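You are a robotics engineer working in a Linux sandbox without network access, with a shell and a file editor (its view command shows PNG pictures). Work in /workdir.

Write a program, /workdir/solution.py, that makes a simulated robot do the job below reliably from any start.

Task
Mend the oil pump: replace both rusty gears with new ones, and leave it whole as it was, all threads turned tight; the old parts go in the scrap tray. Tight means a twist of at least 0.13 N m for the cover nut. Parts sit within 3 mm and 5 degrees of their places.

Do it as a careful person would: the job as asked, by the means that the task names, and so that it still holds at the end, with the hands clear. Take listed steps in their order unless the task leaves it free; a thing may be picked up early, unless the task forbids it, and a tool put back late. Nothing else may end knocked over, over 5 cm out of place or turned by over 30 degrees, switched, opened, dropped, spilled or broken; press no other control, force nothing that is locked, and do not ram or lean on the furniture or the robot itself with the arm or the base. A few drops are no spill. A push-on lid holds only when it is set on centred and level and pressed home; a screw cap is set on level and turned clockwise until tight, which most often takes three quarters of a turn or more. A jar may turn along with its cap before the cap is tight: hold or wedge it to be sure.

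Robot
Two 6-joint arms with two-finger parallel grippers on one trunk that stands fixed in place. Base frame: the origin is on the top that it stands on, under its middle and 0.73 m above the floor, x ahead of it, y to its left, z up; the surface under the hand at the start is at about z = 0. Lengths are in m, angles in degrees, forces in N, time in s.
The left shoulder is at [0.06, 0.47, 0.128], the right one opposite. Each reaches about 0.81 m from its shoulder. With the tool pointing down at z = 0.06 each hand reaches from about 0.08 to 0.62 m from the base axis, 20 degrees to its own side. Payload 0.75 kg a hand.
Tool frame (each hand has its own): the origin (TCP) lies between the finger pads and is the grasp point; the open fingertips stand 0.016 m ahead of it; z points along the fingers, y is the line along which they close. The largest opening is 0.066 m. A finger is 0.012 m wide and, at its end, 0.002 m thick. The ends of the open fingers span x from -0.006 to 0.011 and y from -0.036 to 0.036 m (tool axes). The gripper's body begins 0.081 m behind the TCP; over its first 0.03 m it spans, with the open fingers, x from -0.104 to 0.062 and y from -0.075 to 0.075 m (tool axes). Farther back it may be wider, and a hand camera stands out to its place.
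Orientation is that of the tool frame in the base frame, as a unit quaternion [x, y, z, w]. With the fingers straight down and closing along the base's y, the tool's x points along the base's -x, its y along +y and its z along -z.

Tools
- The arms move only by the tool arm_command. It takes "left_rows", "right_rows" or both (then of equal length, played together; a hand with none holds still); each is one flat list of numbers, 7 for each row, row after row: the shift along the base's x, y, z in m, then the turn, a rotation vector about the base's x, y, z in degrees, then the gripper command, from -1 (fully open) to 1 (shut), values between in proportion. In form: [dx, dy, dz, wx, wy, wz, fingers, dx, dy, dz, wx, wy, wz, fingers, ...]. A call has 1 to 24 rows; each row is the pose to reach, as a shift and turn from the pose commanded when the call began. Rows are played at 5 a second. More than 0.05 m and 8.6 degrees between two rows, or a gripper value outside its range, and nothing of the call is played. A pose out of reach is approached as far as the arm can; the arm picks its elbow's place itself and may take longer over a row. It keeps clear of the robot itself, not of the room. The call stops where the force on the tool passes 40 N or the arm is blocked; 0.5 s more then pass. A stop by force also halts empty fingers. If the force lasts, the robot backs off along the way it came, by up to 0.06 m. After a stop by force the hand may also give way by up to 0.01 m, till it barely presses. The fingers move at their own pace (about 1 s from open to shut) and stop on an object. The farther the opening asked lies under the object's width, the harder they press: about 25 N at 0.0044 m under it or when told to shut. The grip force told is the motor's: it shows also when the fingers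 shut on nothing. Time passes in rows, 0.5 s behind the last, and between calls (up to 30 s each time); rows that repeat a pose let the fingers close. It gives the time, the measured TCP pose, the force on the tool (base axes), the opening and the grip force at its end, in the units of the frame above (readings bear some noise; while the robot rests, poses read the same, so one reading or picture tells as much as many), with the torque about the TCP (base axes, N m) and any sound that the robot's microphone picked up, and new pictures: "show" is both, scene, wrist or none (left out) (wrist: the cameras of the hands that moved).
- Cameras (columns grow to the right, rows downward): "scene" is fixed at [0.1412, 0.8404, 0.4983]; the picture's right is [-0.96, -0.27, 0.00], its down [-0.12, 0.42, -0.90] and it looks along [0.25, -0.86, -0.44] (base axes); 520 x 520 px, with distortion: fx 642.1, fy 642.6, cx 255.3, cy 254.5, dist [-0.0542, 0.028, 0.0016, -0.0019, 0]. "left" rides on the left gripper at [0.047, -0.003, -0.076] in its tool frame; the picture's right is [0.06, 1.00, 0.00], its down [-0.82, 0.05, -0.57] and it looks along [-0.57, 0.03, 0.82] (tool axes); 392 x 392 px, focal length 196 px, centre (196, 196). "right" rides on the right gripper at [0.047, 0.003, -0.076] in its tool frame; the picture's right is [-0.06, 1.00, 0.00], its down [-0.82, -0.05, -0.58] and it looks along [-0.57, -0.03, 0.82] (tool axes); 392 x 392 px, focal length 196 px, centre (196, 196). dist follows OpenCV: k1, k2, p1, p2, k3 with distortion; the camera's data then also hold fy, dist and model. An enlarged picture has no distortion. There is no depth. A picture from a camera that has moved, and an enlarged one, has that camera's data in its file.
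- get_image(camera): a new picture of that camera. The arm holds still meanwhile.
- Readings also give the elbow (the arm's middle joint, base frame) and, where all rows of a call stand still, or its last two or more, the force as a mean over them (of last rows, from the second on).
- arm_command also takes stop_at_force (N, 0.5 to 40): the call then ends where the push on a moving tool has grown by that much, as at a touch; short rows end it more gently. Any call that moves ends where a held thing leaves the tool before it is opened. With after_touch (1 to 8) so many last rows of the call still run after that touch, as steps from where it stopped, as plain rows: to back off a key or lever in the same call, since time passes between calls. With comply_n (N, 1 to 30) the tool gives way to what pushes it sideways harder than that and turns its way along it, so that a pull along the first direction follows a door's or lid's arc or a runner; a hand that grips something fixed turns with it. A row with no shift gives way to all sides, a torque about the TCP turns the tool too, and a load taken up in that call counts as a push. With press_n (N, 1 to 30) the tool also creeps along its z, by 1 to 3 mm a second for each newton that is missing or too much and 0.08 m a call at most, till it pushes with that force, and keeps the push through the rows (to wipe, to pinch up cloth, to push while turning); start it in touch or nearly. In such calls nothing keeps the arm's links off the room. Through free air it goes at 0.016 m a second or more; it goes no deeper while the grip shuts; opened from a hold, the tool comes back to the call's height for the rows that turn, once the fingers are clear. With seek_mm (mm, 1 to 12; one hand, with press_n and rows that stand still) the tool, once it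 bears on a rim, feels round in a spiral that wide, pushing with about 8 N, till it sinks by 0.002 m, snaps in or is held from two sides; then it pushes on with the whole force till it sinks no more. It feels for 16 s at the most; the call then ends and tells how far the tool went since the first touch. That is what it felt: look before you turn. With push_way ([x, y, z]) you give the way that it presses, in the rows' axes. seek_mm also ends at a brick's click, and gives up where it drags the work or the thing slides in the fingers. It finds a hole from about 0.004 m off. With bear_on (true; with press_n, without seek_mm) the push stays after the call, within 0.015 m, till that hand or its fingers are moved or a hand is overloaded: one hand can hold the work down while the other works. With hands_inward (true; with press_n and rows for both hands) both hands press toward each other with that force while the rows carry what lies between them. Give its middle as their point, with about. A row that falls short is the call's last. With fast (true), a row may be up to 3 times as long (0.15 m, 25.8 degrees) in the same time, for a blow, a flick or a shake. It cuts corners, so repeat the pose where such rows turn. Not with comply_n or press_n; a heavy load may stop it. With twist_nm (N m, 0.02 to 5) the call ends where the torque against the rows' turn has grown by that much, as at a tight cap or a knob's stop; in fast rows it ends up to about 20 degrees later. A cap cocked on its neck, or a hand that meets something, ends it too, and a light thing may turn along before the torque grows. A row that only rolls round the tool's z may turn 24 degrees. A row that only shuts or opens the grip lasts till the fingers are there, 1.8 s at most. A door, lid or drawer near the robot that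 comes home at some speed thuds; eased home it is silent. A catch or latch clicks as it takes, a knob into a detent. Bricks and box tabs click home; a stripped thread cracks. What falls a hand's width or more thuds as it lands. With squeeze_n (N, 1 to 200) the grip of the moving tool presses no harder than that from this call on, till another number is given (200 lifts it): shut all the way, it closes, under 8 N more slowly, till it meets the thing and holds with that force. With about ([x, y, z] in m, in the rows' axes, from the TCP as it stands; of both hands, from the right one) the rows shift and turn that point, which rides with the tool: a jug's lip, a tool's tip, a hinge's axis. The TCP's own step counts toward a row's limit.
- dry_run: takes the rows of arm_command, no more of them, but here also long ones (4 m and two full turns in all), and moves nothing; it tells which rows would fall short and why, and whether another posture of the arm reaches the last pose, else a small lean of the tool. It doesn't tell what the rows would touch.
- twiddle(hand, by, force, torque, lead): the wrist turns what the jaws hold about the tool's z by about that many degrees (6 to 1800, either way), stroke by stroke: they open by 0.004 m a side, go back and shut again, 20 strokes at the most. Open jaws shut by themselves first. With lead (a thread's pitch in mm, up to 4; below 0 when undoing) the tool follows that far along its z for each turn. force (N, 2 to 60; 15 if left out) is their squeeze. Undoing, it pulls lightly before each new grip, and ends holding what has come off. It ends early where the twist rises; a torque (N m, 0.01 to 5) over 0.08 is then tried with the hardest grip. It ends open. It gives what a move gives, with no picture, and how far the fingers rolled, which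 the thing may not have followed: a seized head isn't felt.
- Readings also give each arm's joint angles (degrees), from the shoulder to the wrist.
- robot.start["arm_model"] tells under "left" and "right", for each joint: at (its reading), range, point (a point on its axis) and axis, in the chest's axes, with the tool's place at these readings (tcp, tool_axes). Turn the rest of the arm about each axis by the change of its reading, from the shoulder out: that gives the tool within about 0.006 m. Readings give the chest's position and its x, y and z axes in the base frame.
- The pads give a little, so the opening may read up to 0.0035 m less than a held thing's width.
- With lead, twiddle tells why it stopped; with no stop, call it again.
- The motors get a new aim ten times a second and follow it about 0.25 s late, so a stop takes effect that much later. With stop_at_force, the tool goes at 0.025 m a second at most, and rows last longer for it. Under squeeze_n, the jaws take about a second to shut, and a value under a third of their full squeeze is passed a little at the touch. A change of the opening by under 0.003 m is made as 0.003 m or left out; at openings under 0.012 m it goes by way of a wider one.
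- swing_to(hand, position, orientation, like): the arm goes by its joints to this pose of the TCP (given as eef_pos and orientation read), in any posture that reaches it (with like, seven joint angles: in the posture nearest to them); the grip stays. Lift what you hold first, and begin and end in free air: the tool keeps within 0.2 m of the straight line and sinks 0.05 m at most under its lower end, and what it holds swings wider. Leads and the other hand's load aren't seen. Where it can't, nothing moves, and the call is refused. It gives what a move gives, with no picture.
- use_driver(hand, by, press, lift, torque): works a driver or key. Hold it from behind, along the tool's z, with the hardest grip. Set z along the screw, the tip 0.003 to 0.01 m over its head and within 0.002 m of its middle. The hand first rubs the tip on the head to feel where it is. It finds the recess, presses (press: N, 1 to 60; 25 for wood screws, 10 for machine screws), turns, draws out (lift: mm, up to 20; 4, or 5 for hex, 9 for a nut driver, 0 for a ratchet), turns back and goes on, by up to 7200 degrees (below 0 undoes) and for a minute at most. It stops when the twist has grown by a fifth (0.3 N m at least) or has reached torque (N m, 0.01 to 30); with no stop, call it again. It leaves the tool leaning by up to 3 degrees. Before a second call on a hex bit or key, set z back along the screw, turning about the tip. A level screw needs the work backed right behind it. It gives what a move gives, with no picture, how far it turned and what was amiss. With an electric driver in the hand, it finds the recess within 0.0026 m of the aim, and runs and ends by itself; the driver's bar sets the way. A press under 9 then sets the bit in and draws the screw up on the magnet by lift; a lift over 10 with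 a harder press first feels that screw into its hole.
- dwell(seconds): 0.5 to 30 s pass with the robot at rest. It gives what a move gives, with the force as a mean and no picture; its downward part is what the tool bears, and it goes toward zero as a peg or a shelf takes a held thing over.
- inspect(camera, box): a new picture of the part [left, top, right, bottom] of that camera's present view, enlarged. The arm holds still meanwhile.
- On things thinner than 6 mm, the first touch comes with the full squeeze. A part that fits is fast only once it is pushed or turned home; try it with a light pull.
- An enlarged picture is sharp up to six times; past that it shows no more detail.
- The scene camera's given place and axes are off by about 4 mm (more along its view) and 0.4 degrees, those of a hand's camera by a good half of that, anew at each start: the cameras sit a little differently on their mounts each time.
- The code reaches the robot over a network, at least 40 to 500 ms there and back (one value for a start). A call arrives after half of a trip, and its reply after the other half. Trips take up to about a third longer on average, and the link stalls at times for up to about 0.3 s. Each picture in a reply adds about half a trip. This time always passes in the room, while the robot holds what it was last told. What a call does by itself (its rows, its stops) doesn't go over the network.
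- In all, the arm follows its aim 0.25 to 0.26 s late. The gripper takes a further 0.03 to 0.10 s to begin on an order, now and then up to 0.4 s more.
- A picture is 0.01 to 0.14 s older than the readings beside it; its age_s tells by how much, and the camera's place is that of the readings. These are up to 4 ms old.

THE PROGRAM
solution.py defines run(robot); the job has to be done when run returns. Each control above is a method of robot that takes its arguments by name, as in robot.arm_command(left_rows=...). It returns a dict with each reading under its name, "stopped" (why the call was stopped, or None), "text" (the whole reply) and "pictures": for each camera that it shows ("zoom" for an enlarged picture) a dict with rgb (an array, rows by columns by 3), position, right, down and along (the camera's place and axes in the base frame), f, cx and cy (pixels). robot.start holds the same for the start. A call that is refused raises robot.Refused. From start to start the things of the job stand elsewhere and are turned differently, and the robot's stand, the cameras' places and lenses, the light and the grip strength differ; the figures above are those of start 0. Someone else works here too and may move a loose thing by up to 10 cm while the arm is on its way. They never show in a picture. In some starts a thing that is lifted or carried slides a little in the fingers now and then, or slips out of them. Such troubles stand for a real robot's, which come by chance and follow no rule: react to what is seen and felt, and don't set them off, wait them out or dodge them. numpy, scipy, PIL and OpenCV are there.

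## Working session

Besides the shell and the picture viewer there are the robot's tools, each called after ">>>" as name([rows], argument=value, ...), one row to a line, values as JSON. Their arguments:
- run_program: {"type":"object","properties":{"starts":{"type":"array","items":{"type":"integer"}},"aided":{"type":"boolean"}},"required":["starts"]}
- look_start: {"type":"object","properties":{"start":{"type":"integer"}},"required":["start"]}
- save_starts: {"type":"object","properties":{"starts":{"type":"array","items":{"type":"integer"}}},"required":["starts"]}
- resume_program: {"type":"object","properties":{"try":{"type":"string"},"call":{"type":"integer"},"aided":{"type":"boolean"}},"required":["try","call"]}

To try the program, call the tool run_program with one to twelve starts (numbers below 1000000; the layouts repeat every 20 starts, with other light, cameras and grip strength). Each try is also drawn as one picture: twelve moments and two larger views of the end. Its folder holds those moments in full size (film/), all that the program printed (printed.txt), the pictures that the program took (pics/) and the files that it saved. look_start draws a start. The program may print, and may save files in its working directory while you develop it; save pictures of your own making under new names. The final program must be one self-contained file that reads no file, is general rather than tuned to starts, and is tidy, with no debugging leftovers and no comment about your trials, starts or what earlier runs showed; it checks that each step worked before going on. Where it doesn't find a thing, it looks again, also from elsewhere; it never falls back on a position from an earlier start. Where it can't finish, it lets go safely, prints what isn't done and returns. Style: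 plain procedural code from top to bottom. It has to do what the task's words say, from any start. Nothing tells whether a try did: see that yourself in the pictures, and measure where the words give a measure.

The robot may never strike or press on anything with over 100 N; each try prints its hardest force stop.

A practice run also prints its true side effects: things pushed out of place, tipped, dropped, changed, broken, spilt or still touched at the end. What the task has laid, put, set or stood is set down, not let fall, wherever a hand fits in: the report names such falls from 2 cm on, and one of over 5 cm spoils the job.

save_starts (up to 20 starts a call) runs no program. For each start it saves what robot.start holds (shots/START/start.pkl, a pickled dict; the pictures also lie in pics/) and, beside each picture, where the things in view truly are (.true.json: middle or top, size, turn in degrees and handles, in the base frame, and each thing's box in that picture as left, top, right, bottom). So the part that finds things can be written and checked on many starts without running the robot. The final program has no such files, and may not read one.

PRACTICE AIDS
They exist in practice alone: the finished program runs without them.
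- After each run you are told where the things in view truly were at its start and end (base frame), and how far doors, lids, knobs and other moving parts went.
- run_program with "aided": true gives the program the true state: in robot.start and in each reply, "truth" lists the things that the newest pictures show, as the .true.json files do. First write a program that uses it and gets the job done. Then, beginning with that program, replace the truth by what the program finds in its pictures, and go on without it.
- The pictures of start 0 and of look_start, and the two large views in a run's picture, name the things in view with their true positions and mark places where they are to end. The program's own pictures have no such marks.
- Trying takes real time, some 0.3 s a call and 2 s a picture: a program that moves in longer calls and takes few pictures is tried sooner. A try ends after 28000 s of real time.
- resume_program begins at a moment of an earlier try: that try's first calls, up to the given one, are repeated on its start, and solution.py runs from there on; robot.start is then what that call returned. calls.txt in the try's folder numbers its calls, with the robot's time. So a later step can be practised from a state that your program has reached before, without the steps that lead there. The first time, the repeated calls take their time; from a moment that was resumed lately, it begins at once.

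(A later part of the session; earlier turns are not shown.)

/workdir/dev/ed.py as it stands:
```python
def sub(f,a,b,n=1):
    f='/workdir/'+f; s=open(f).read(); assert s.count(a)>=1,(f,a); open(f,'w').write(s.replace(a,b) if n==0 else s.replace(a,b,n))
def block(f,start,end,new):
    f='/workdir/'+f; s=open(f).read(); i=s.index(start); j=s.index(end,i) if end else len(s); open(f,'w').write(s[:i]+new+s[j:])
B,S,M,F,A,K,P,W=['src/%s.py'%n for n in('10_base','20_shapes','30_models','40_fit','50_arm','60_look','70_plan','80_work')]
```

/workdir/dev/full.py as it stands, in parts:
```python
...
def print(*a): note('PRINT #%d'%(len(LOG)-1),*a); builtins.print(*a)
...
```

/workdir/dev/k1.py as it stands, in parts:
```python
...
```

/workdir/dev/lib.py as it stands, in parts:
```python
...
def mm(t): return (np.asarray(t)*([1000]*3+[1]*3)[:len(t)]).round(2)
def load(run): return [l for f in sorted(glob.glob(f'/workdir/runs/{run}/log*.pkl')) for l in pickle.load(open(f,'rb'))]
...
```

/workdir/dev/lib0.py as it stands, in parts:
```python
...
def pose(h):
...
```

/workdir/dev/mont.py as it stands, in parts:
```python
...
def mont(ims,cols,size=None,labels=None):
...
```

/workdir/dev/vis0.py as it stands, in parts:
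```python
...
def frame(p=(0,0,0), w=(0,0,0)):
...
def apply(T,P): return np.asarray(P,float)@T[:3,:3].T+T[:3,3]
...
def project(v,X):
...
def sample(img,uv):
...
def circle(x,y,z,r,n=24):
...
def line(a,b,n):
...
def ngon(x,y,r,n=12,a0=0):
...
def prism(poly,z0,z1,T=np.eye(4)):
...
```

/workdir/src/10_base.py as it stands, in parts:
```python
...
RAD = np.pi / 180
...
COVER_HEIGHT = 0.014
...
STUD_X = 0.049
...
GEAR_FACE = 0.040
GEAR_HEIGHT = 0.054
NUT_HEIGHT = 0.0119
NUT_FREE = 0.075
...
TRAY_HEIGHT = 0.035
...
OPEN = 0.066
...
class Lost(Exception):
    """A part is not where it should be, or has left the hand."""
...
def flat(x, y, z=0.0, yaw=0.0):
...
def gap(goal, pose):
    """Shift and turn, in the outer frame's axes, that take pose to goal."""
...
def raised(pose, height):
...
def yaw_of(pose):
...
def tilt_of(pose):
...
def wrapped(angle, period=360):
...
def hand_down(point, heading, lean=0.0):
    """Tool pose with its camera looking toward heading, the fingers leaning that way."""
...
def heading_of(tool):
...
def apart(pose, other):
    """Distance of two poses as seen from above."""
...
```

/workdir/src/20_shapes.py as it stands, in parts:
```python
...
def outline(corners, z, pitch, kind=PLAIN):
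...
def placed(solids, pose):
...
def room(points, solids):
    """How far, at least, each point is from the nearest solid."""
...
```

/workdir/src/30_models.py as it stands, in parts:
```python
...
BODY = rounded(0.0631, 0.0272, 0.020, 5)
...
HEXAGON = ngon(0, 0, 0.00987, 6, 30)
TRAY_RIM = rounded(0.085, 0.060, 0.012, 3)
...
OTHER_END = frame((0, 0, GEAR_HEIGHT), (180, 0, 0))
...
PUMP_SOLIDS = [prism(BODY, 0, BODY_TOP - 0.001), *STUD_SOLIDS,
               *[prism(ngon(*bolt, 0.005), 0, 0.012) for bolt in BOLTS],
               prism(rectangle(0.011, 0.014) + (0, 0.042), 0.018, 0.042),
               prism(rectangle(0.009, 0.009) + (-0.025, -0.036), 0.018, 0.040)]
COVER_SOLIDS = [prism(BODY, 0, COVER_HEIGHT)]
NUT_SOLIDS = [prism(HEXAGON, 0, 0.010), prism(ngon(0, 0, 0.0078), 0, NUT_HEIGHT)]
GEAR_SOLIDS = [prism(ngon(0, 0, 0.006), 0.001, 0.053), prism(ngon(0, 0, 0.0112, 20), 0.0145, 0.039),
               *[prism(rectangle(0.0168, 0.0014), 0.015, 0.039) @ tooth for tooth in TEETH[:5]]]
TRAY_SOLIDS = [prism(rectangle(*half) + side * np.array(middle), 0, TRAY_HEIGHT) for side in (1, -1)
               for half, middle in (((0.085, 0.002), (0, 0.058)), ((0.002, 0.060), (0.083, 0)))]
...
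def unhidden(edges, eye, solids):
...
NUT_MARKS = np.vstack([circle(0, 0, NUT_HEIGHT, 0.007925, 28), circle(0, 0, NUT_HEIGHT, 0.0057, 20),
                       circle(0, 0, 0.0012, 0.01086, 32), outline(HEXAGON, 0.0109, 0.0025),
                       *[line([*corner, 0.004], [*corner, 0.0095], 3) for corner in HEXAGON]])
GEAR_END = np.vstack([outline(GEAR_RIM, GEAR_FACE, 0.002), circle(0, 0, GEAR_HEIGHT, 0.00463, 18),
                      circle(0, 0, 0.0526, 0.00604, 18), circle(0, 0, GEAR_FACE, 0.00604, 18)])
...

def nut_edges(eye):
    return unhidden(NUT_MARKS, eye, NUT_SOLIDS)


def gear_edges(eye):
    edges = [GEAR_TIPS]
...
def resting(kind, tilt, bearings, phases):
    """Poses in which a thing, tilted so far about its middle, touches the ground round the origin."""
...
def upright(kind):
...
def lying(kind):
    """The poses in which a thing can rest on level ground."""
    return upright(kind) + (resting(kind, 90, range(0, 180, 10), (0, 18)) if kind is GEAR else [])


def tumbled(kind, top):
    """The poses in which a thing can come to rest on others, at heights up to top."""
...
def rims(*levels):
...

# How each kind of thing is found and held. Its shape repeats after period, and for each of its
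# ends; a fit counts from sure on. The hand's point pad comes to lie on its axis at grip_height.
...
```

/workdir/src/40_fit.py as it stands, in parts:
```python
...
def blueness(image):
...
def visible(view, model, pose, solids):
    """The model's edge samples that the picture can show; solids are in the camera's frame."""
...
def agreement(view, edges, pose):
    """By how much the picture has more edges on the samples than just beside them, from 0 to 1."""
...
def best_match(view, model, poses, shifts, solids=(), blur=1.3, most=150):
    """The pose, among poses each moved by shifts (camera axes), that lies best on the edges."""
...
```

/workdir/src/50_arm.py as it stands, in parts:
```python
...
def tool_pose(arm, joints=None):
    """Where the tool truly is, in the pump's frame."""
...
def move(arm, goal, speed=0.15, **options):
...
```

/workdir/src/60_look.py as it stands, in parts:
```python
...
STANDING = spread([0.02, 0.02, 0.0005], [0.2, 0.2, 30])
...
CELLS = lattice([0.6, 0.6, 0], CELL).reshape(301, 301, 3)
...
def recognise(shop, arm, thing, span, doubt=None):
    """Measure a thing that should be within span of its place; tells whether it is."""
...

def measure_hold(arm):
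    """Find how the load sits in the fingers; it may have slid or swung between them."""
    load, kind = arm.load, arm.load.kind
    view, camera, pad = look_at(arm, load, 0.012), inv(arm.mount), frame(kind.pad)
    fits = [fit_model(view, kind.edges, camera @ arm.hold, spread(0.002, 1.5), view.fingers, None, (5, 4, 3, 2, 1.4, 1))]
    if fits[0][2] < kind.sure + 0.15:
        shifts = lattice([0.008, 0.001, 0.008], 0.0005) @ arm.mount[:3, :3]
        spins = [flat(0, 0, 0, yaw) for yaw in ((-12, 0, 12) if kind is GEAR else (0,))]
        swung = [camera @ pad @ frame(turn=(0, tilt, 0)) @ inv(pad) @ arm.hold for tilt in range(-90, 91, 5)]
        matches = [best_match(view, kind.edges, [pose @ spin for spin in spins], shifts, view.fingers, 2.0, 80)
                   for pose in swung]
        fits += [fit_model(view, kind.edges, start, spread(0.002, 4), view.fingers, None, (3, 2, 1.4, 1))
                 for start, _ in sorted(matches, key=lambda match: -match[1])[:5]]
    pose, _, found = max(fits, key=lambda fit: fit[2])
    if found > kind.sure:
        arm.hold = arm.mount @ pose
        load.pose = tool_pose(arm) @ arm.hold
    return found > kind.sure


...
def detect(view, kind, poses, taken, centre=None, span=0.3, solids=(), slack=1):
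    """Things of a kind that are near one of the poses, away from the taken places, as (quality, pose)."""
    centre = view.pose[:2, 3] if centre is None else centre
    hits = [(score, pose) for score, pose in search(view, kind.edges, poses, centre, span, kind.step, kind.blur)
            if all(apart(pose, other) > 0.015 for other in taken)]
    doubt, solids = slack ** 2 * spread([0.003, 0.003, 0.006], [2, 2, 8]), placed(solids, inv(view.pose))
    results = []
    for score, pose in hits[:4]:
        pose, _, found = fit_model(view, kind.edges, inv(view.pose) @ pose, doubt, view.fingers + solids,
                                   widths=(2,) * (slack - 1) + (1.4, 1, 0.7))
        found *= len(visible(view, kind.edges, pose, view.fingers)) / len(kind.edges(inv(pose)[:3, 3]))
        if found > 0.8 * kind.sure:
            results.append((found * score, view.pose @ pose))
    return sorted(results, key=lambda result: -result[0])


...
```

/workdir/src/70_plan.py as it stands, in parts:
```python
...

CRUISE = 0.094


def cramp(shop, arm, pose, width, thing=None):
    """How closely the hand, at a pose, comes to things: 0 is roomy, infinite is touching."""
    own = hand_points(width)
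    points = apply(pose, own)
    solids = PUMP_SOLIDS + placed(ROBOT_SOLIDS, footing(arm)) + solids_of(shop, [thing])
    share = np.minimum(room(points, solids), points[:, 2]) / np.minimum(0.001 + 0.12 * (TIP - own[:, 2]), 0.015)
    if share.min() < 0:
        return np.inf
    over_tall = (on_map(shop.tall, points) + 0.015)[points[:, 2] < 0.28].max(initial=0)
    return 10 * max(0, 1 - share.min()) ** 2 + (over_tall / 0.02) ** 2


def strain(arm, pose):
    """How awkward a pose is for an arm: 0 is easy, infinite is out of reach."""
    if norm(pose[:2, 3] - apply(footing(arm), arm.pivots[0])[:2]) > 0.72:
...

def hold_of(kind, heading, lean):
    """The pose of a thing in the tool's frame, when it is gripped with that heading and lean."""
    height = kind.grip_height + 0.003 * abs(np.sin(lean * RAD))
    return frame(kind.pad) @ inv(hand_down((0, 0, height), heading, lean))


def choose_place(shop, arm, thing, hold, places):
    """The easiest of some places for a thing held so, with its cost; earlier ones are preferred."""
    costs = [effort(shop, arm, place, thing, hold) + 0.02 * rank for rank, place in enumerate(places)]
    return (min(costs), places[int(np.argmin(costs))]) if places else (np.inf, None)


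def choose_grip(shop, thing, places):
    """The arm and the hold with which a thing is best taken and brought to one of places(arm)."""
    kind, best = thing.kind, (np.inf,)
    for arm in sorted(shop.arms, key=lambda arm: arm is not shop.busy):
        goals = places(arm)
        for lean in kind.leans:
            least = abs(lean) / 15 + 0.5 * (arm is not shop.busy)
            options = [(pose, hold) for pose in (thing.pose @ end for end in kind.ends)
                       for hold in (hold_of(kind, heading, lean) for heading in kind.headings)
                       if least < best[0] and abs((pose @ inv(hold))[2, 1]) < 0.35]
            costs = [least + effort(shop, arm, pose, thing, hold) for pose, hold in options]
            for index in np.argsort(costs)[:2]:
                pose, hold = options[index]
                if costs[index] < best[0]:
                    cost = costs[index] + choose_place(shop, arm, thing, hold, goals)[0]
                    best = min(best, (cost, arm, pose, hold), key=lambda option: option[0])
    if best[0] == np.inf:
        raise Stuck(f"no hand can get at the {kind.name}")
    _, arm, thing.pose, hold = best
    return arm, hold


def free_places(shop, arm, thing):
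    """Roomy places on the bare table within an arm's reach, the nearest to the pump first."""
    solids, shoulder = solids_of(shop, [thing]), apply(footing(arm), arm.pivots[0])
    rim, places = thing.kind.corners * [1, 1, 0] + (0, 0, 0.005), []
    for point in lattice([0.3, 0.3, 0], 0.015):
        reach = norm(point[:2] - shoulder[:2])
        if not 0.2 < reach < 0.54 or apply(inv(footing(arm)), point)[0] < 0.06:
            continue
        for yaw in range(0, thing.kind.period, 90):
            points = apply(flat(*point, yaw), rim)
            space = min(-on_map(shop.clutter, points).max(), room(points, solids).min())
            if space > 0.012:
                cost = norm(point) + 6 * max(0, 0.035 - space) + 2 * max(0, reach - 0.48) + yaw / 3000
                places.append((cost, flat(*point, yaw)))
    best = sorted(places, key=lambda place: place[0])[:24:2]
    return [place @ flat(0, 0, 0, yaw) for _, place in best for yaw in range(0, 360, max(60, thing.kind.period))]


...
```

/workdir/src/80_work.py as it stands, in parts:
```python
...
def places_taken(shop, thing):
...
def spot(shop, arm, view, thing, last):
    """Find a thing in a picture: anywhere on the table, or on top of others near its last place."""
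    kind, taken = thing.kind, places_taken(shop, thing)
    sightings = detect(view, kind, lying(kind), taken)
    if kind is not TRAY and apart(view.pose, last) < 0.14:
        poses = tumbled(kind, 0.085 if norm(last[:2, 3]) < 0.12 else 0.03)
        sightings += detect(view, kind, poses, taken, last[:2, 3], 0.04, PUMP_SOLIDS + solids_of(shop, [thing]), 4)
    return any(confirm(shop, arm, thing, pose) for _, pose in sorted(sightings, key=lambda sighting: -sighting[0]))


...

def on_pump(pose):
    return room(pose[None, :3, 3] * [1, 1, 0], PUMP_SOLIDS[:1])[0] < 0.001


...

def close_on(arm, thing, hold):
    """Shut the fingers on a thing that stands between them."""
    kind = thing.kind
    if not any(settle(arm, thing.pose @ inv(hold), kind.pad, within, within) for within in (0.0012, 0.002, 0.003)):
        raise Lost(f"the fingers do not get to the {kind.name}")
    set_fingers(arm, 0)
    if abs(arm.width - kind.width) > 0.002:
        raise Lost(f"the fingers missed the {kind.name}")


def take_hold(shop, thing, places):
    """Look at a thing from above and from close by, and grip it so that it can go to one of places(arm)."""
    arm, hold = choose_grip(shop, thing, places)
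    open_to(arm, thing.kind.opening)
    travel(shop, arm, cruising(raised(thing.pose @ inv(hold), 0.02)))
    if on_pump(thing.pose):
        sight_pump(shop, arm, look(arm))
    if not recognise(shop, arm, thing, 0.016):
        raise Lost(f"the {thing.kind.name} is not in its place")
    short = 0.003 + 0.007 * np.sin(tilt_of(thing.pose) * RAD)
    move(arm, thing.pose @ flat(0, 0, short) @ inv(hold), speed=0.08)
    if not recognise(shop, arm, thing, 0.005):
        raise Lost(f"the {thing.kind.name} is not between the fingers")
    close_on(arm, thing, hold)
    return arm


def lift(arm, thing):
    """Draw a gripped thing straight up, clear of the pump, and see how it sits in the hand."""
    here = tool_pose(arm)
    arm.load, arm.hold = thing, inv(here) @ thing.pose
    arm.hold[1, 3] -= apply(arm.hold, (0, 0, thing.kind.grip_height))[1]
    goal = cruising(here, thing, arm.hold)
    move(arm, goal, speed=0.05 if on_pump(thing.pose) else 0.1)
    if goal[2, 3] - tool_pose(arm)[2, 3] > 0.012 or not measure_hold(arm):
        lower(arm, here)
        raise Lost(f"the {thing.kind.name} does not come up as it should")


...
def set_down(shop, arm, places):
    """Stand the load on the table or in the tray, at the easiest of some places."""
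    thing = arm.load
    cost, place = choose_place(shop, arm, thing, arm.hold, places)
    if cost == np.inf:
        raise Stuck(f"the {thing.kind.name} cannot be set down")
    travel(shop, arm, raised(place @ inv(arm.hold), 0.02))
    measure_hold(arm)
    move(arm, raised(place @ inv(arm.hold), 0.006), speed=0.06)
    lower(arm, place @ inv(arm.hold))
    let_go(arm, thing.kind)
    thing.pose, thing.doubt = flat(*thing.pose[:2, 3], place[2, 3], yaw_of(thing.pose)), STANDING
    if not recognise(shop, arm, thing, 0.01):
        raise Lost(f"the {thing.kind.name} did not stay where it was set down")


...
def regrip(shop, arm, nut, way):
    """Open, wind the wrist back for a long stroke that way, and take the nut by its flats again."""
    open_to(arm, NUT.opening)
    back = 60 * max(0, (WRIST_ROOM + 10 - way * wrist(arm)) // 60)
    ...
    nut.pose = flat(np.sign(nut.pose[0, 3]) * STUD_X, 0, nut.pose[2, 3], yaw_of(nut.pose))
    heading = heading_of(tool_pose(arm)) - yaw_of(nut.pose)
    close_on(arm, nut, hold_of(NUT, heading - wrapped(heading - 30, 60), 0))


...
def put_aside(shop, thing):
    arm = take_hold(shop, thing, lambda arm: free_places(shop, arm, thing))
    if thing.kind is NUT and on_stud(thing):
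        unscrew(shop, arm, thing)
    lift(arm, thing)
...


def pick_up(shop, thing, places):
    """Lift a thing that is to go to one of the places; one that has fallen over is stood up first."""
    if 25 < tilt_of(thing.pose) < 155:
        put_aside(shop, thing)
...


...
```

View /workdir/tmp/a.png

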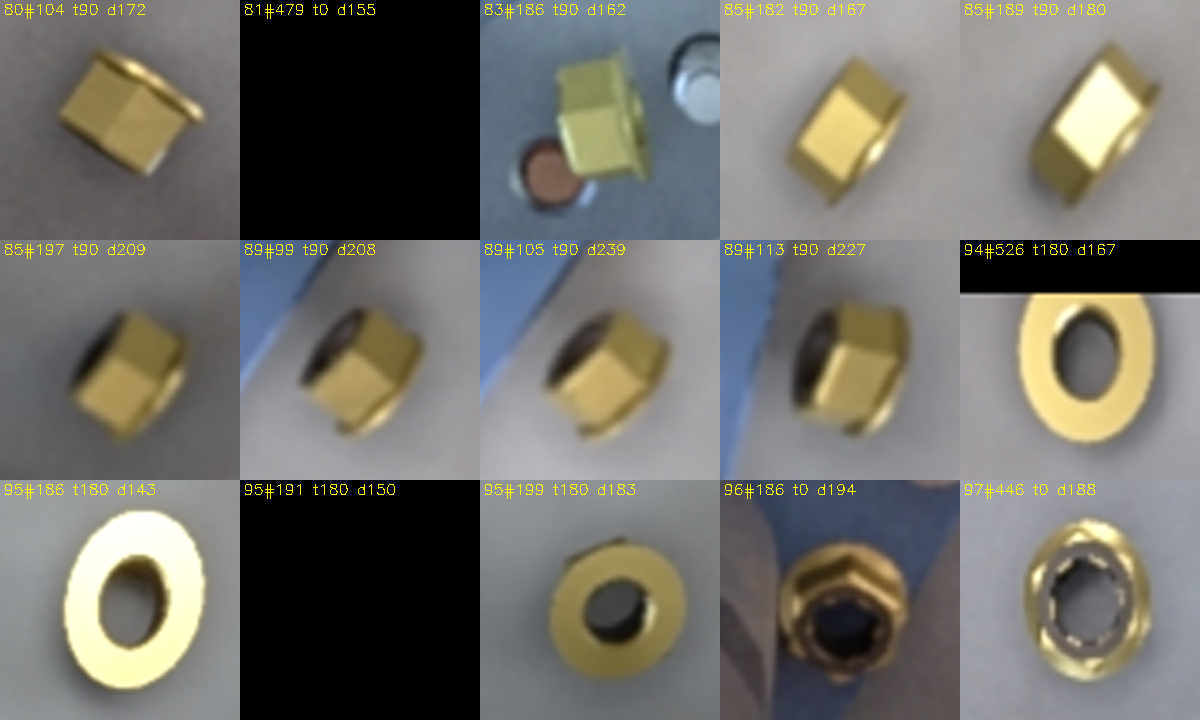

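```bash
cd /workdir/dev && cat h2.py; cat ../tmp/k1.txt | grep -v -E "Trying|Stopped|^t " | tail -3; cat > k3.py <<'E'
from lib import *
ims=[];lab=[]
for s in (80,81,83,85,89,94,95,96,97,93,98):
    try: D=pickle.load(open(f'/workdir/tmp/hunt{s}.pkl','rb'))
    except Exception: continue
    seen=set()
    for d in D:
        if not(d['kind']=='nut' or d['rusty']) or d['kind'] in seen: continue
        seen.add(d['kind'])
        im=d['view']['image']; y=(im[...,1]-im[...,2])/(im[...,1]+im[...,2]+20); b=blueness(im)
        o=np.clip(im[...,::-1],0,255).astype(np.uint8).copy()
        for m,c in ((y>.07,(0,255,0)),(b<-.14,(0,0,255))):
            cs,_=cv2.findContours(m.astype(np.uint8),cv2.RETR_LIST,cv2.CHAIN_APPROX_NONE); cv2.drawContours(o,cs,-1,c,1)
        ims.append(o); lab.append(f"{s}#{d['i']}")
cv2.imwrite('/workdir/tmp/a.png',mont(ims,4,380,lab))
E
python3 k3.py
```

```text
from lib import *
import sys,re
# report loose things whose true place changes without having been gripped
for d in sorted(sum([glob.glob('/workdir/runs/%s_*/log.pkl'%a) for a in sys.argv[1:]],[])):
    run=d.split('/')[-2]; L=load(run); out=[]
    if 'truth' not in L[0][2]: continue
    N=open(d.replace('log.pkl','notes.txt')).read().split('\n')
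    end=([int(l.split()[1]) for l in N if l.startswith('=====') and 'fit_gear' in l]+[len(L)])[0]
    for name,last in(('bright gear',end+3),('scrap tray',len(L)),('gear board',len(L)),('leaflet',len(L))):
        seen=[]
        for i in range(min(last,len(L))):
            if L[i][0] not in('inspect','start'): continue
            for t in things(L[i][2],name):
                c=np.array(t['centre'])
                if all(norm(c-s)>0.004 for _,s in seen): seen.append((i,c))
        if len(seen)>(2 if name=='bright gear' else 1): out.append((name,[(i,s.tolist()) for i,s in seen]))
    print(run,len(L),out)
95 [186, 191, 199]
96 [186]
97 [446]
```

View /workdir/tmp/a.png

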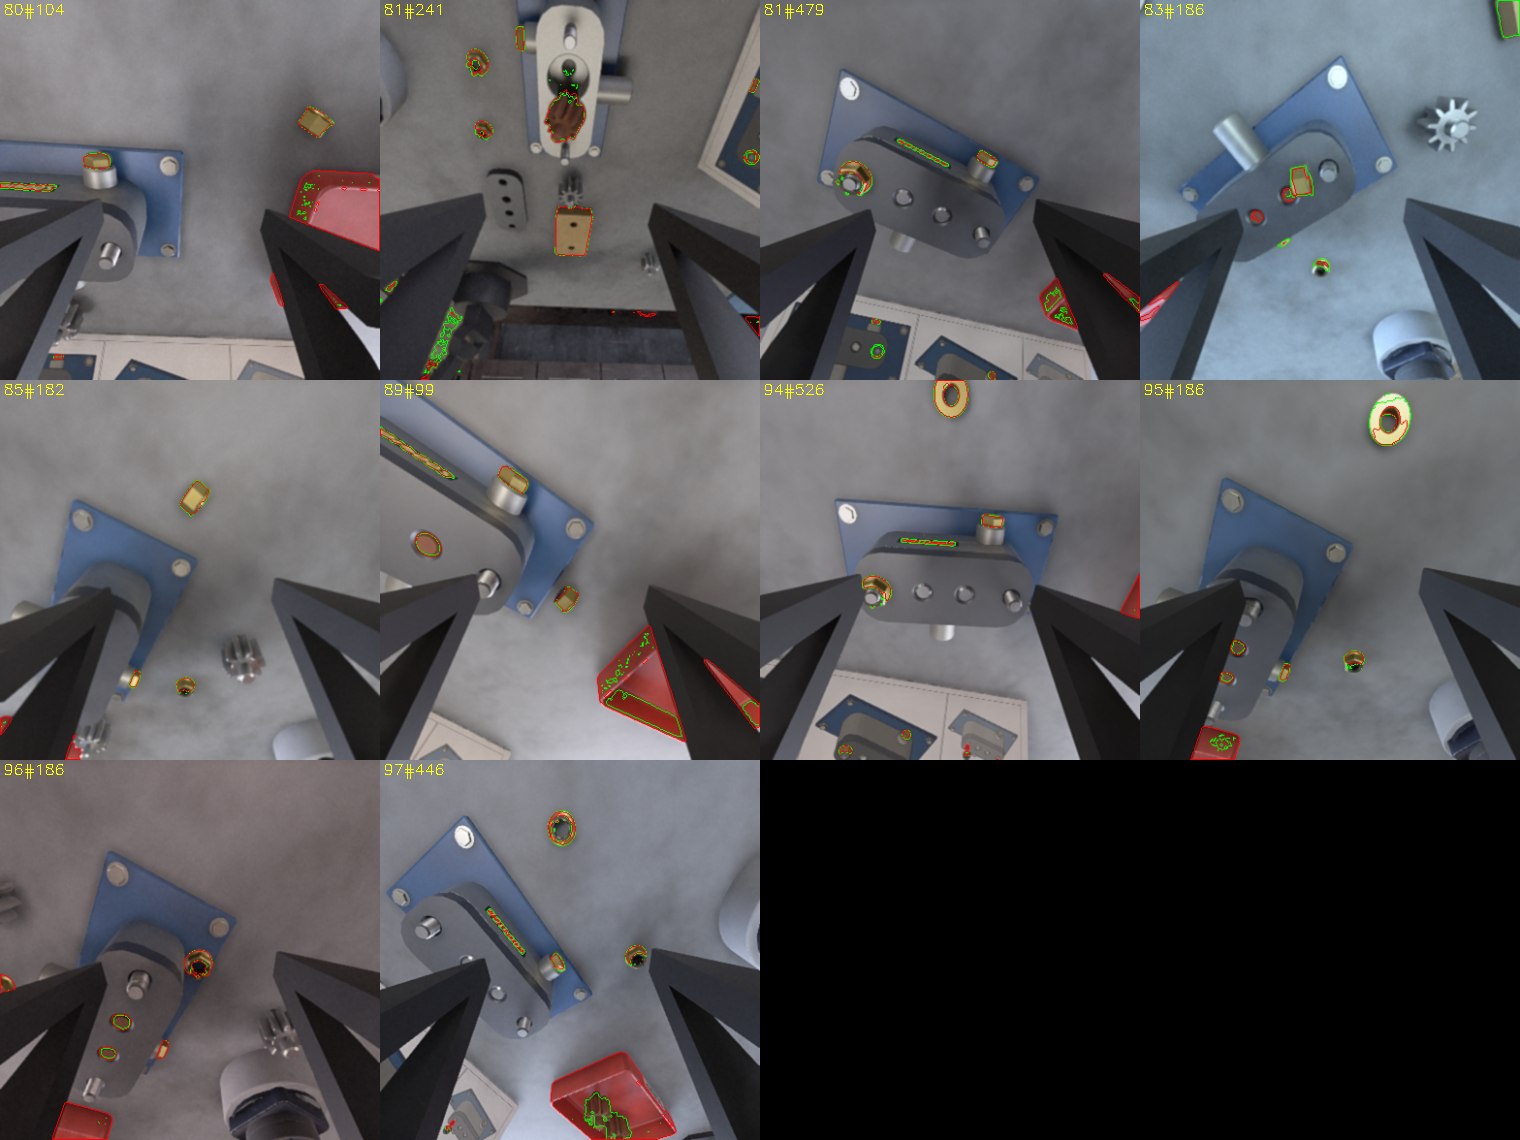

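```bash
cd /workdir && pkill -f k1.py; cp -r src old/src4 && python3 - <<'E'
import sys; sys.path.insert(0,'dev')
from ed import *
sub(M,'''GEAR_END = np''','''NUT_FLANKS = np.vstack([line([*corner, 0.0028], [*corner, 0.0107], 4) for corner in HEXAGON])
NUT_FOOT = np.vstack([circle(0, 0, 0, 0.01086, 32), circle(0, 0, 0, 0.0052, 20)])
GEAR_END = np''')
sub(M,'''def nut_edges(eye):
    return unhidden(NUT_MARKS, eye, NUT_SOLIDS)
''','''def nut_edges(eye):
    if eye[2] > 0.5 * norm(eye):
        return unhidden(NUT_MARKS, eye, NUT_SOLIDS)
    return unhidden(np.vstack([NUT_MARKS, NUT_FLANKS, NUT_FOOT]), eye, [*NUT_SOLIDS, FLANGE_SOLID])
''')
sub(M,'''GEAR_SOLIDS = [''','''FLANGE_SOLID = prism(ngon(0, 0, 0.011, 24), -0.0003, 0.0015)
GEAR_SOLIDS = [''')
sub(M,'''    return upright(kind) + (resting(kind, 90, range(0, 180, 10), (0, 18)) if kind is GEAR else [])
''','''    return upright(kind) + [pose for fall in kind.falls for pose in resting(kind, *fall)]
''')
block(M,'# How each kind of thing',None,'''def holds_at(pad, height, headings, *leans):
    """For each lean of the fingers, the thing's poses in the tool's frame that put pad on its axis at height."""
    return {lean: [frame(pad) @ inv(hand_down((0, 0, height + 0.003 * abs(np.sin(lean * RAD))), heading, lean))
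                   for heading in headings] for lean in leans}


# How each kind of thing is found and held. Its shape repeats after period, and for each of its
# ends; falls are the other ways in which it can lie; a fit counts from sure on. It finds its
# guides on the pump from play off. Its weight lowers the hand by sag.
NUT = SimpleNamespace(
    name="nut", edges=nut_edges, solids=NUT_SOLIDS, height=NUT_HEIGHT,
    corners=rims((ngon(0, 0, 0.0108), 0), (HEXAGON, 0.011)),
    period=60, ends=[np.eye(4)], falls=[(90, range(0, 360, 12), [0]), (180, [0], range(0, 60, 15))],
    yaw_step=15, step=0.001, blur=1.0, seen_from=0.11, sure=0.36,
    pad=(0.0022, 0, 0.012), opening=0.034, width=0.0161, play=0.0013, sag=0.0)
GEAR = SimpleNamespace(
    name="gear", edges=gear_edges, solids=GEAR_SOLIDS, height=GEAR_HEIGHT,
    corners=rims((ngon(0, 0, 0.005, 10), 0), (ngon(0, 0, 0.018, 10), 0.014),
                 (ngon(0, 0, 0.018, 10), GEAR_FACE), (ngon(0, 0, 0.005, 10), GEAR_HEIGHT)),
    period=36, ends=[np.eye(4), OTHER_END], falls=[(90, range(0, 180, 10), (0, 18))],
    yaw_step=9, step=0.0012, blur=0.9, seen_from=0.17, sure=0.26,
    pad=(0.002, 0, 0.0125), opening=0.024, width=0.0112, play=0.0013, sag=0.002)
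COVER = SimpleNamespace(
    name="cover", edges=cover_edges, solids=COVER_SOLIDS, height=COVER_HEIGHT,
    corners=rims(*[(outline(BODY, 0, 0.02)[:, :2], z) for z in (0, COVER_HEIGHT)]),
    period=180, ends=[np.eye(4)], falls=[],
    yaw_step=6, step=0.003, blur=1.3, seen_from=0.2, sure=0.36,
    pad=(0.0027, 0, 0.0125), opening=OPEN, width=0.0539, play=0.0024, sag=0.005)
TRAY = SimpleNamespace(
    name="scrap tray", edges=tray_edges, solids=TRAY_SOLIDS, height=TRAY_HEIGHT,
    corners=rims((TRAY_RIM, 0), (TRAY_RIM, TRAY_HEIGHT)), period=180, falls=[],
    yaw_step=6, step=0.004, blur=1.5, seen_from=0.24, sure=0.45)
NUT.holds = {**holds_at(NUT.pad, 0.008, range(30, 360, 60), 0),
             **holds_at(NUT.pad, 0.007, range(30, 360, 60), 22, -22),
             **holds_at(NUT.pad, 0.005, range(0, 360, 60), 55, -55),
             **holds_at(NUT.pad, 0.002, range(30, 360, 60), 143, -143)}
GEAR.holds = holds_at(GEAR.pad, 0.0468, range(0, 360, 18), 0, 15, -15, 30, -25, 45, -45, 55, -50)
COVER.holds = holds_at(COVER.pad, 0.007, (0, 180), 0, 15, -15)
''')
block(P,'def hold_of(','def choose_place','')
sub(P,'''        for lean in kind.leans:
            least = abs(lean) / 15 + 0.5 * (arm is not shop.busy)
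            options = [(pose, hold) for pose in (thing.pose @ end for end in kind.ends)
                       for hold in (hold_of(kind, heading, lean) for heading in kind.headings)
                       if least''','''        for lean in [0] if on_stud(thing) else kind.holds:
            least = abs(lean) / 15 + 0.5 * (arm is not shop.busy)
            options = [(pose, hold) for pose in (thing.pose @ end for end in kind.ends) for hold in kind.holds[lean]
                       if least''')
sub(P,'''CRUISE = 0.094

''','''CRUISE = 0.094


def on_pump(pose):
    return room(pose[None, :3, 3] * [1, 1, 0], PUMP_SOLIDS[:1])[0] < 0.001


def on_stud(thing):
    x, y, z = thing.pose[:3, 3]
    return (thing.kind is NUT and np.hypot(abs(x) - STUD_X, y) < 0.003
            and z < NUT_FREE + 0.0025 and tilt_of(thing.pose) < 6)


def fallen(thing):
    return min(tilt_of(thing.pose @ end) for end in thing.kind.ends) > 25

''')
block(W,'def on_pump(','def close_on','')
sub(P,'''    best = sorted(places, key=lambda place: place[0])[:24:2]
    return [place @ flat(0, 0, 0, yaw) for _, place in best for yaw in range(0, 360, max(60, thing.kind.period))]
''','''    best = [place for _, place in sorted(places, key=lambda place: place[0])[:24:2]]
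    if thing.kind is NUT and fallen(thing):
        tipped = resting(NUT, max(18, tilt_of(thing.pose) - 72), range(0, 360, 60), range(0, 360, 30))
        return [place @ pose for pose in tipped for place in best[::3]]
    return [place @ flat(0, 0, 0, yaw) for place in best for yaw in range(0, 360, max(60, thing.kind.period))]
''')
sub(P,'''    """Roomy places on the bare table within an arm's reach, the nearest to the pump first."""''','''    """Roomy places on the bare table within an arm's reach, the nearest to the pump first.

    A fallen nut is too low to be turned upright in one go: it is tipped till it topples the right way.
    """''')
sub(P,'''+ 0.02 * rank for rank''','''+ rank / max(50, 0.7 * len(places)) for rank''')
sub(P,'''        reach = norm(point[:2] - shoulder[:2])
        if not 0.2 < reach < 0.54''','''        far = norm(point[:2] - shoulder[:2])
        if not 0.2 < far < 0.54''')
sub(P,'max(0, reach - 0.48)','max(0, far - 0.48)')
sub(W,'''    if abs(arm.width - kind.width) > 0.002:
        raise Lost(f"the fingers missed''','''    if not -0.002 < arm.width - kind.width < (0.004 if fallen(thing) else 0.002):
        raise Lost(f"the fingers missed''')
sub(W,'''    move(arm, thing.pose @ flat(0, 0, short) @ inv(hold), speed=0.08)
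''','''    above = thing.pose @ flat(0, 0, short) if thing.kind is GEAR else raised(thing.pose, short)
    move(arm, above @ inv(hold), speed=0.08)
''')
sub(W,'''apply(arm.hold, (0, 0, thing.kind.grip_height))[1]''','''apply(arm.hold, apply(inv(arm.hold), thing.kind.pad) * (0, 0, 1))[1]''')
sub(W,'''    thing.pose, thing.doubt = flat(*thing.pose[:2, 3], place[2, 3], yaw_of(thing.pose)), STANDING
    if not recognise(shop, arm, thing, 0.01):''','''    if tilt_of(place) > 90:
        raise Lost(f"the {thing.kind.name} is only half turned over")
    ground = apply(place, thing.kind.corners)[:, 2].min()
    thing.pose, thing.doubt = flat(*thing.pose[:2, 3], ground, yaw_of(thing.pose)), STANDING
    if not recognise(shop, arm, thing, 0.01):
        shop.clutter = np.maximum(shop.clutter, 0.015 - norm(CELLS - place[:3, 3], axis=2), dtype=np.float32)''')
sub(W,'''    heading = heading_of(tool_pose(arm)) - yaw_of(nut.pose)
    close_on(arm, nut, hold_of(NUT, heading - wrapped(heading - 30, 60), 0))
''','''    close_on(arm, nut, min(NUT.holds[0], key=lambda hold: norm(gap(nut.pose @ inv(hold), tool_pose(arm)))))
''')
sub(W,'if thing.kind is NUT and on_stud(thing):','if on_stud(thing):')
sub(W,'if 25 < tilt_of(thing.pose) < 155:','if fallen(thing):')
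sub(W,'''    kind, taken = thing.kind, places_taken(shop, thing)
    sightings''','''    kind, taken = thing.kind, places_taken(shop, thing)
    if kind is NUT or thing.rusty:
        view = warm_parts(view)
    sightings''')
sub(K,'''def measure_hold''','''def warm_parts(view):
    """The view, cut down to what has the colour of brass or rust."""
    warm = cv2.dilate((blueness(view.image) < -0.1).astype(np.uint8), np.ones((11, 11), np.uint8))
    return SimpleNamespace(**{**vars(view), "clear": view.clear * warm, "tensors": {}})


def measure_hold''')
sub(K,'''            if all(apart(pose, other) > 0.015 for other in taken)]''','''            if score > 0.1 and all(apart(pose, other) > 0.015 for other in taken)]''')
E
cat > dev/k4.py <<'E'
from lib import *
import time
KINDS={k.name:k for k in (NUT,GEAR,COVER,TRAY)}
ims=[];lab=[]
for s in map(int,sys.argv[1:]):
    for d in pickle.load(open(f'/workdir/tmp/hunt{s}.pkl','rb')):
        v=SimpleNamespace(**d['view']); kind=KINDS[d['kind']]; t0=time.time(); w=warm_parts(v)
        taken=[p for k,p,me in d['things'] if k==d['kind'] and not me]; last=d['last']
        S=detect(w,kind,lying(kind),taken); n=len(S)
        sol=[x for k,p,me in d['things'] if not me for x in placed(KINDS[k].solids,p)]
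        S+=detect(w,kind,tumbled(kind,0.085 if norm(last[:2,3])<.12 else .03),taken,last[:2,3],.04,PUMP_SOLIDS+sol,4)
        print(s,d['i'],'cpu %.0f'%(time.time()-t0),[(mm(apply(inv(d['P']),t['centre'])).round().tolist(),t['tilt']) for t in d['truth'] if t['name']==('cover nut' if kind is NUT else 'rusty gear')])
        for j,(q,p) in enumerate(S): print('   ','LT'[j>=n],'%.2f'%q,mm(apply(p,(0,0,kind.height/2))).round(),'t%.0f'%tilt_of(p),'found %.2f'%agreement(v,visible(v,kind.edges,inv(v.pose)@p,v.fingers),inv(v.pose)@p))
        if S:
            p=inv(v.pose)@max(S,key=lambda x:x[0])[1]; pc=apply(p,(0,0,kind.height/2)); px=project(v,pc); sc=150/(1.5*kind.height*v.focal/pc[2])
            im=cv2.warpAffine(np.clip(v.image[...,::-1]*1.2,0,255).astype(np.uint8),np.array([[sc,0,150-sc*px[0]],[0,sc,150-sc*px[1]]]),(300,300),flags=cv2.INTER_CUBIC)
            for x in (project(v,apply(p,visible(v,kind.edges,p,v.fingers)[:,:3]))-px)*sc+150: cv2.circle(im,(int(round(x[0])),int(round(x[1]))),1,(0,255,0),-1)
            ims.append(im); lab.append(f"{s}#{d['i']}")
cv2.imwrite('/workdir/tmp/a.png',mont(ims,5,None,lab))
E
cd dev; python3 k4.py 80 81 83 85 89 94 95 96 97
```

```text
Still running in the background as job /tmp/bash_jobs.1000/d9e19319931f (pid 2202).
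```

View /workdir/tmp/a.png

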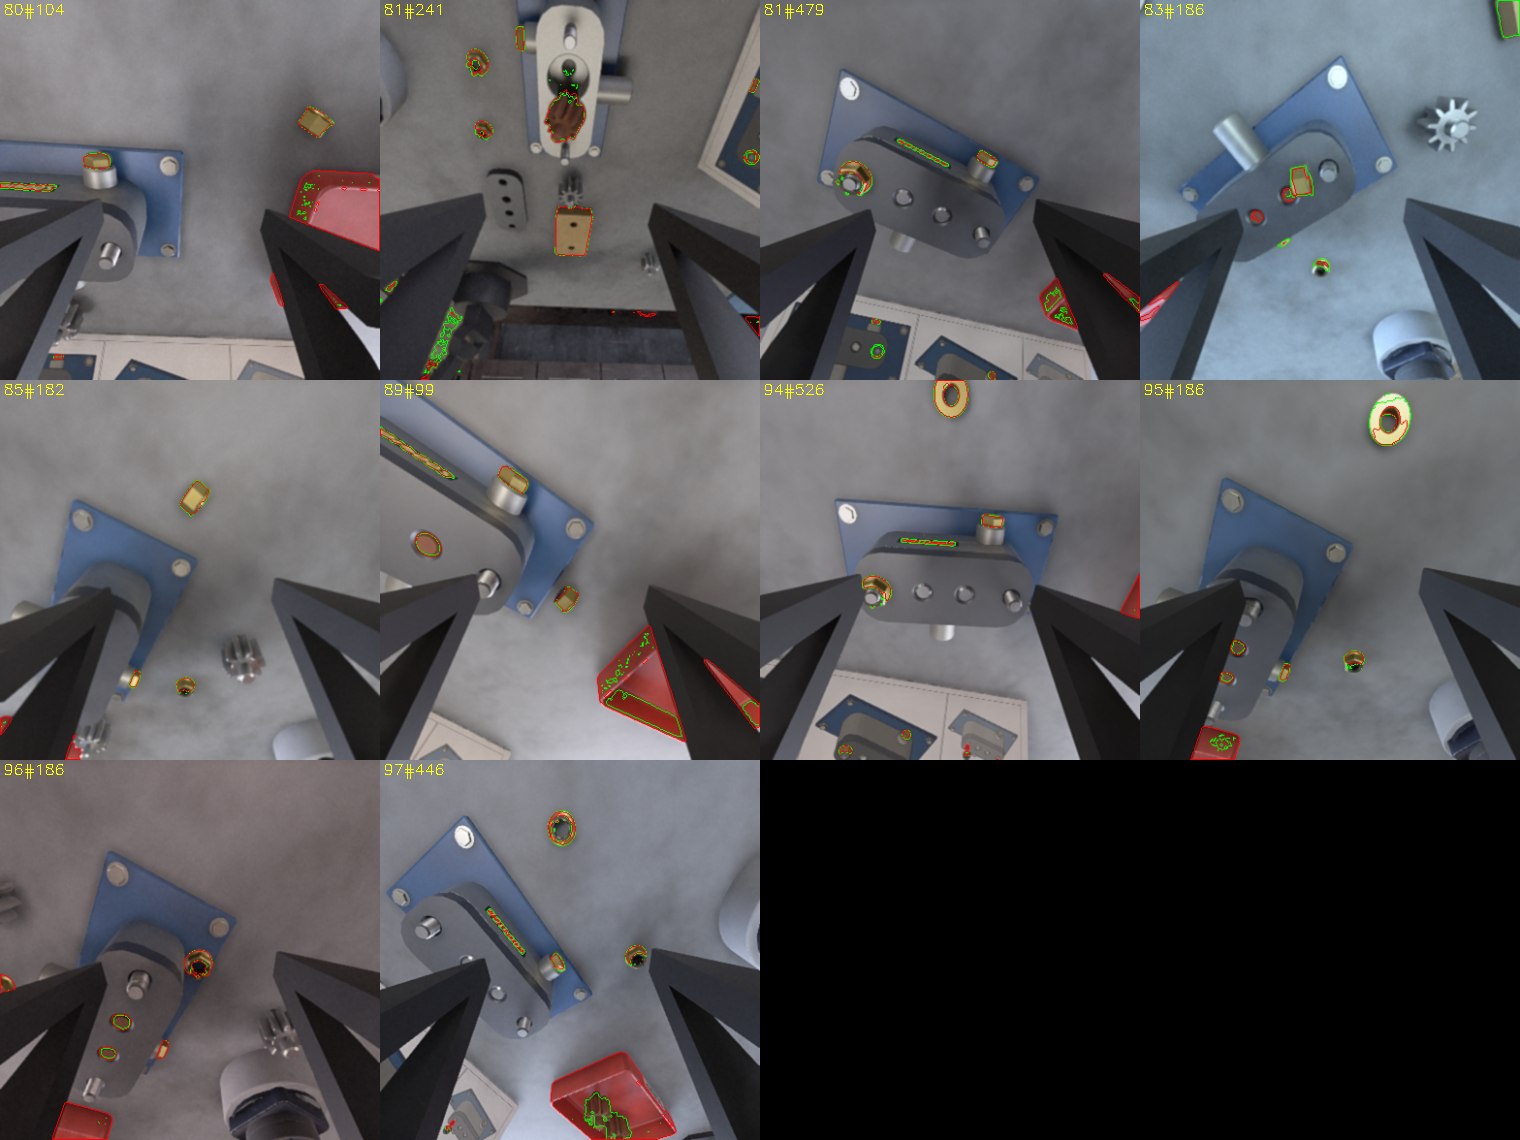

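```bash
cd /workdir && kill -- -$(cat /tmp/bash_jobs.1000/d9e19319931f/pid); python3 - <<'E'
import sys; sys.path.insert(0,'dev')
from ed import *
block(K,'''        pixel = project(view, apply(back, middle))''','''    return sorted(hits''','''        tried = back @ flat(*middle) @ np.array(poses)
        pixels = project(view, tried[:, None, :3, 3] + shifts[::7])
        shown = (sample(view.clear, pixels) * (tried[:, 2:3, 3] > 0.03)).any(1)
        if shown.any():
            pose, score = best_match(view, model, tried[shown], shifts, blur=blur, most=100)
            hits.append((score, view.pose @ pose))
''')
E
cd dev; timeout 570 python3 k4.py 80 81 83 85 89 94 95 96 97
```

```text
80 104 cpu 7 [([-181.0, -70.0, 9.0], 90), ([49.0, -1.0, 72.0], 0)]
    L 0.38 [-182.  -71.    8.] t95 found 0.68
    L 0.12 [-197.   81.    9.] t91 found 0.72
    L 0.12 [-30. -34.   3.] t179 found 0.32
81 241 cpu 26 [([-242.0, 39.0, 31.0], 0), ([16.0, -2.0, 58.0], 23)]
    L 0.10 [202.  37.  19.] t89 found 0.33
    T 0.16 [18. -1. 52.] t34 found 0.37
81 479 cpu 18 [([-18.0, -162.0, 6.0], 0), ([49.0, 0.0, 72.0], 0)]
    L 0.28 [63. 32. 11.] t178 found 0.49
    L 0.26 [63. 33.  8.] t178 found 0.43
    L 0.23 [63. 32. 11.] t177 found 0.48
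    L 0.20 [64. 32. 11.] t177 found 0.41
    T 0.25 [-27. -41.  46.] t63 found 0.48
    T 0.21 [-27. -42.  49.] t63 found 0.47
83 186 cpu 10 [([-32.0, -104.0, 6.0], 0), ([32.0, 4.0, 75.0], 90)]
    L 0.20 [-46. -15.   2.] t1 found 0.36
    L 0.18 [ 13. -11.  15.] t0 found 0.39
    T 0.29 [33.  5. 80.] t85 found 0.54
    T 0.27 [33.  4. 77.] t94 found 0.48
85 182 cpu 10 [([-38.0, -101.0, 6.0], 0), ([129.0, -24.0, 9.0], 90)]
    L 0.44 [128. -26.   8.] t94 found 0.66
    L 0.26 [132. -26.   7.] t94 found 0.49
    T 0.43 [128. -26.   8.] t95 found 0.66
85 189 cpu 13 [([-38.0, -101.0, 6.0], 0), ([129.0, -24.0, 9.0], 90)]
    L 0.40 [130. -25.  10.] t93 found 0.66
    L 0.22 [-52.  -2.   5.] t1 found 0.38
    L 0.20 [-13.  -3.   1.] t1 found 0.34
    L 0.16 [-18.  -3.   0.] t177 found 0.32
    T 0.40 [129. -25.  12.] t95 found 0.66
    T 0.38 [129. -25.  14.] t96 found 0.66
    T 0.24 [129. -26.   4.] t97 found 0.52
85 197 cpu 12 [([-38.0, -101.0, 6.0], 0), ([129.0, -24.0, 9.0], 90)]
    L 0.40 [128. -25.   9.] t93 found 0.65
    L 0.31 [-74.  -5.   5.] t2 found 0.54
    L 0.28 [-74.  -5.   5.] t2 found 0.54
    L 0.25 [-59. -48.   8.] t88 found 0.58
    T 0.40 [129. -25.  12.] t100 found 0.64
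    T 0.31 [129. -25.  11.] t98 found 0.60
    T 0.11 [101. -33. -28.] t60 found 0.32
89 99 cpu 18 [([-106.0, 12.0, 9.0], 90), ([49.0, -0.0, 72.0], 0)]
    L 0.51 [-107.   15.    5.] t92 found 0.70
    L 0.38 [-107.   14.    5.] t92 found 0.70
    L 0.18 [-198.   79.   12.] t91 found 0.40
    T 0.48 [-108.   16.    1.] t92 found 0.70
    T 0.15 [-100.    4.   25.] t25 found 0.34
89 105 cpu 19 [([-106.0, 12.0, 9.0], 90), ([49.0, -0.0, 72.0], 0)]
    L 0.45 [-109.   14.    4.] t93 found 0.67
    L 0.30 [-40. -41.   5.] t88 found 0.57
    T 0.44 [-111.   16.   -3.] t94 found 0.66
    T 0.19 [-36. -39.  38.] t57 found 0.40
    T 0.19 [-97.   4.  34.] t20 found 0.36
89 113 cpu 17 [([-106.0, 12.0, 9.0], 90), ([49.0, -0.0, 72.0], 0)]
    L 0.43 [-109.   14.    5.] t92 found 0.63
    L 0.22 [78. 25.  2.] t179 found 0.38
    L 0.20 [-16.  19.   2.] t1 found 0.31
    T 0.41 [-111.   15.   -2.] t92 found 0.62
    T 0.20 [-34. -39.  41.] t57 found 0.42
    T 0.18 [-120.   22.  -20.] t12 found 0.37
94 526 cpu 16 [([3.0, -114.0, 6.0], 180), ([49.0, 1.0, 72.0], 0)]
    L 0.45 [   2. -114.    7.] t180 found 0.81
    L 0.19 [69. 36.  8.] t178 found 0.50
    L 0.14 [-38. -41.  11.] t92 found 0.34
    T 0.24 [-31. -42.  46.] t63 found 0.44
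95 186 cpu 4 [([-7.0, -104.0, 6.0], 0), ([161.0, -29.0, 6.0], 180)]
    L 0.51 [160. -30.  10.] t179 found 0.81
    T 0.22 [  -9. -105.    5.] t30 found 0.42
95 191 cpu 2 [([-7.0, -104.0, 6.0], 0), ([161.0, -29.0, 6.0], 180)]
    L 0.31 [-229.  -37.   11.] t95 found 0.56
    L 0.23 [-4. -0. -1.] t0 found 0.35
    L 0.19 [-42.  -0.   5.] t1 found 0.34
    L 0.18 [-42.  -0.   6.] t1 found 0.33
95 199 cpu 8 [([-7.0, -104.0, 6.0], 0), ([161.0, -29.0, 6.0], 180)]
    L 0.60 [161. -31.   5.] t179 found 0.79
    L 0.22 [-63. -13.   6.] t1 found 0.43
    L 0.21 [-105.  -13.    7.] t0 found 0.40
    L 0.12 [198.  28.  10.] t90 found 0.30
    T 0.30 [  -8. -107.    4.] t48 found 0.38
96 186 cpu 19 [([-47.0, 104.0, 6.0], 0), ([52.0, -37.0, 13.0], 0)]
    L 0.25 [ 49. -39.   9.] t2 found 0.41
    L 0.20 [-31.  -2.   6.] t0 found 0.34
    L 0.18 [-74.  -2.   7.] t0 found 0.33
    T 0.27 [ 49. -38.  11.] t4 found 0.43
    T 0.23 [ 50. -38.  13.] t2 found 0.44
    T 0.22 [ 52. -37.  19.] t12 found 0.45
    T 0.17 [ 75. -48. -28.] t21 found 0.28
97 446 cpu 22 [([-78.0, -105.0, 6.0], 0), ([47.0, -101.0, 6.0], 0)]
    L 0.53 [  46. -102.   -5.] t180 found 0.68
    L 0.25 [-256.   56.   11.] t92 found 0.48
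    L 0.20 [-263.   31.   12.] t86 found 0.47
    L 0.15 [-40. -43.  11.] t89 found 0.36
    T 0.53 [  46. -102.    1.] t177 found 0.67
    T 0.26 [-23. -48.  55.] t66 found 0.47
    T 0.24 [ -80. -105.    3.] t3 found 0.48
    T 0.23 [-23. -48.  57.] t67 found 0.46
```

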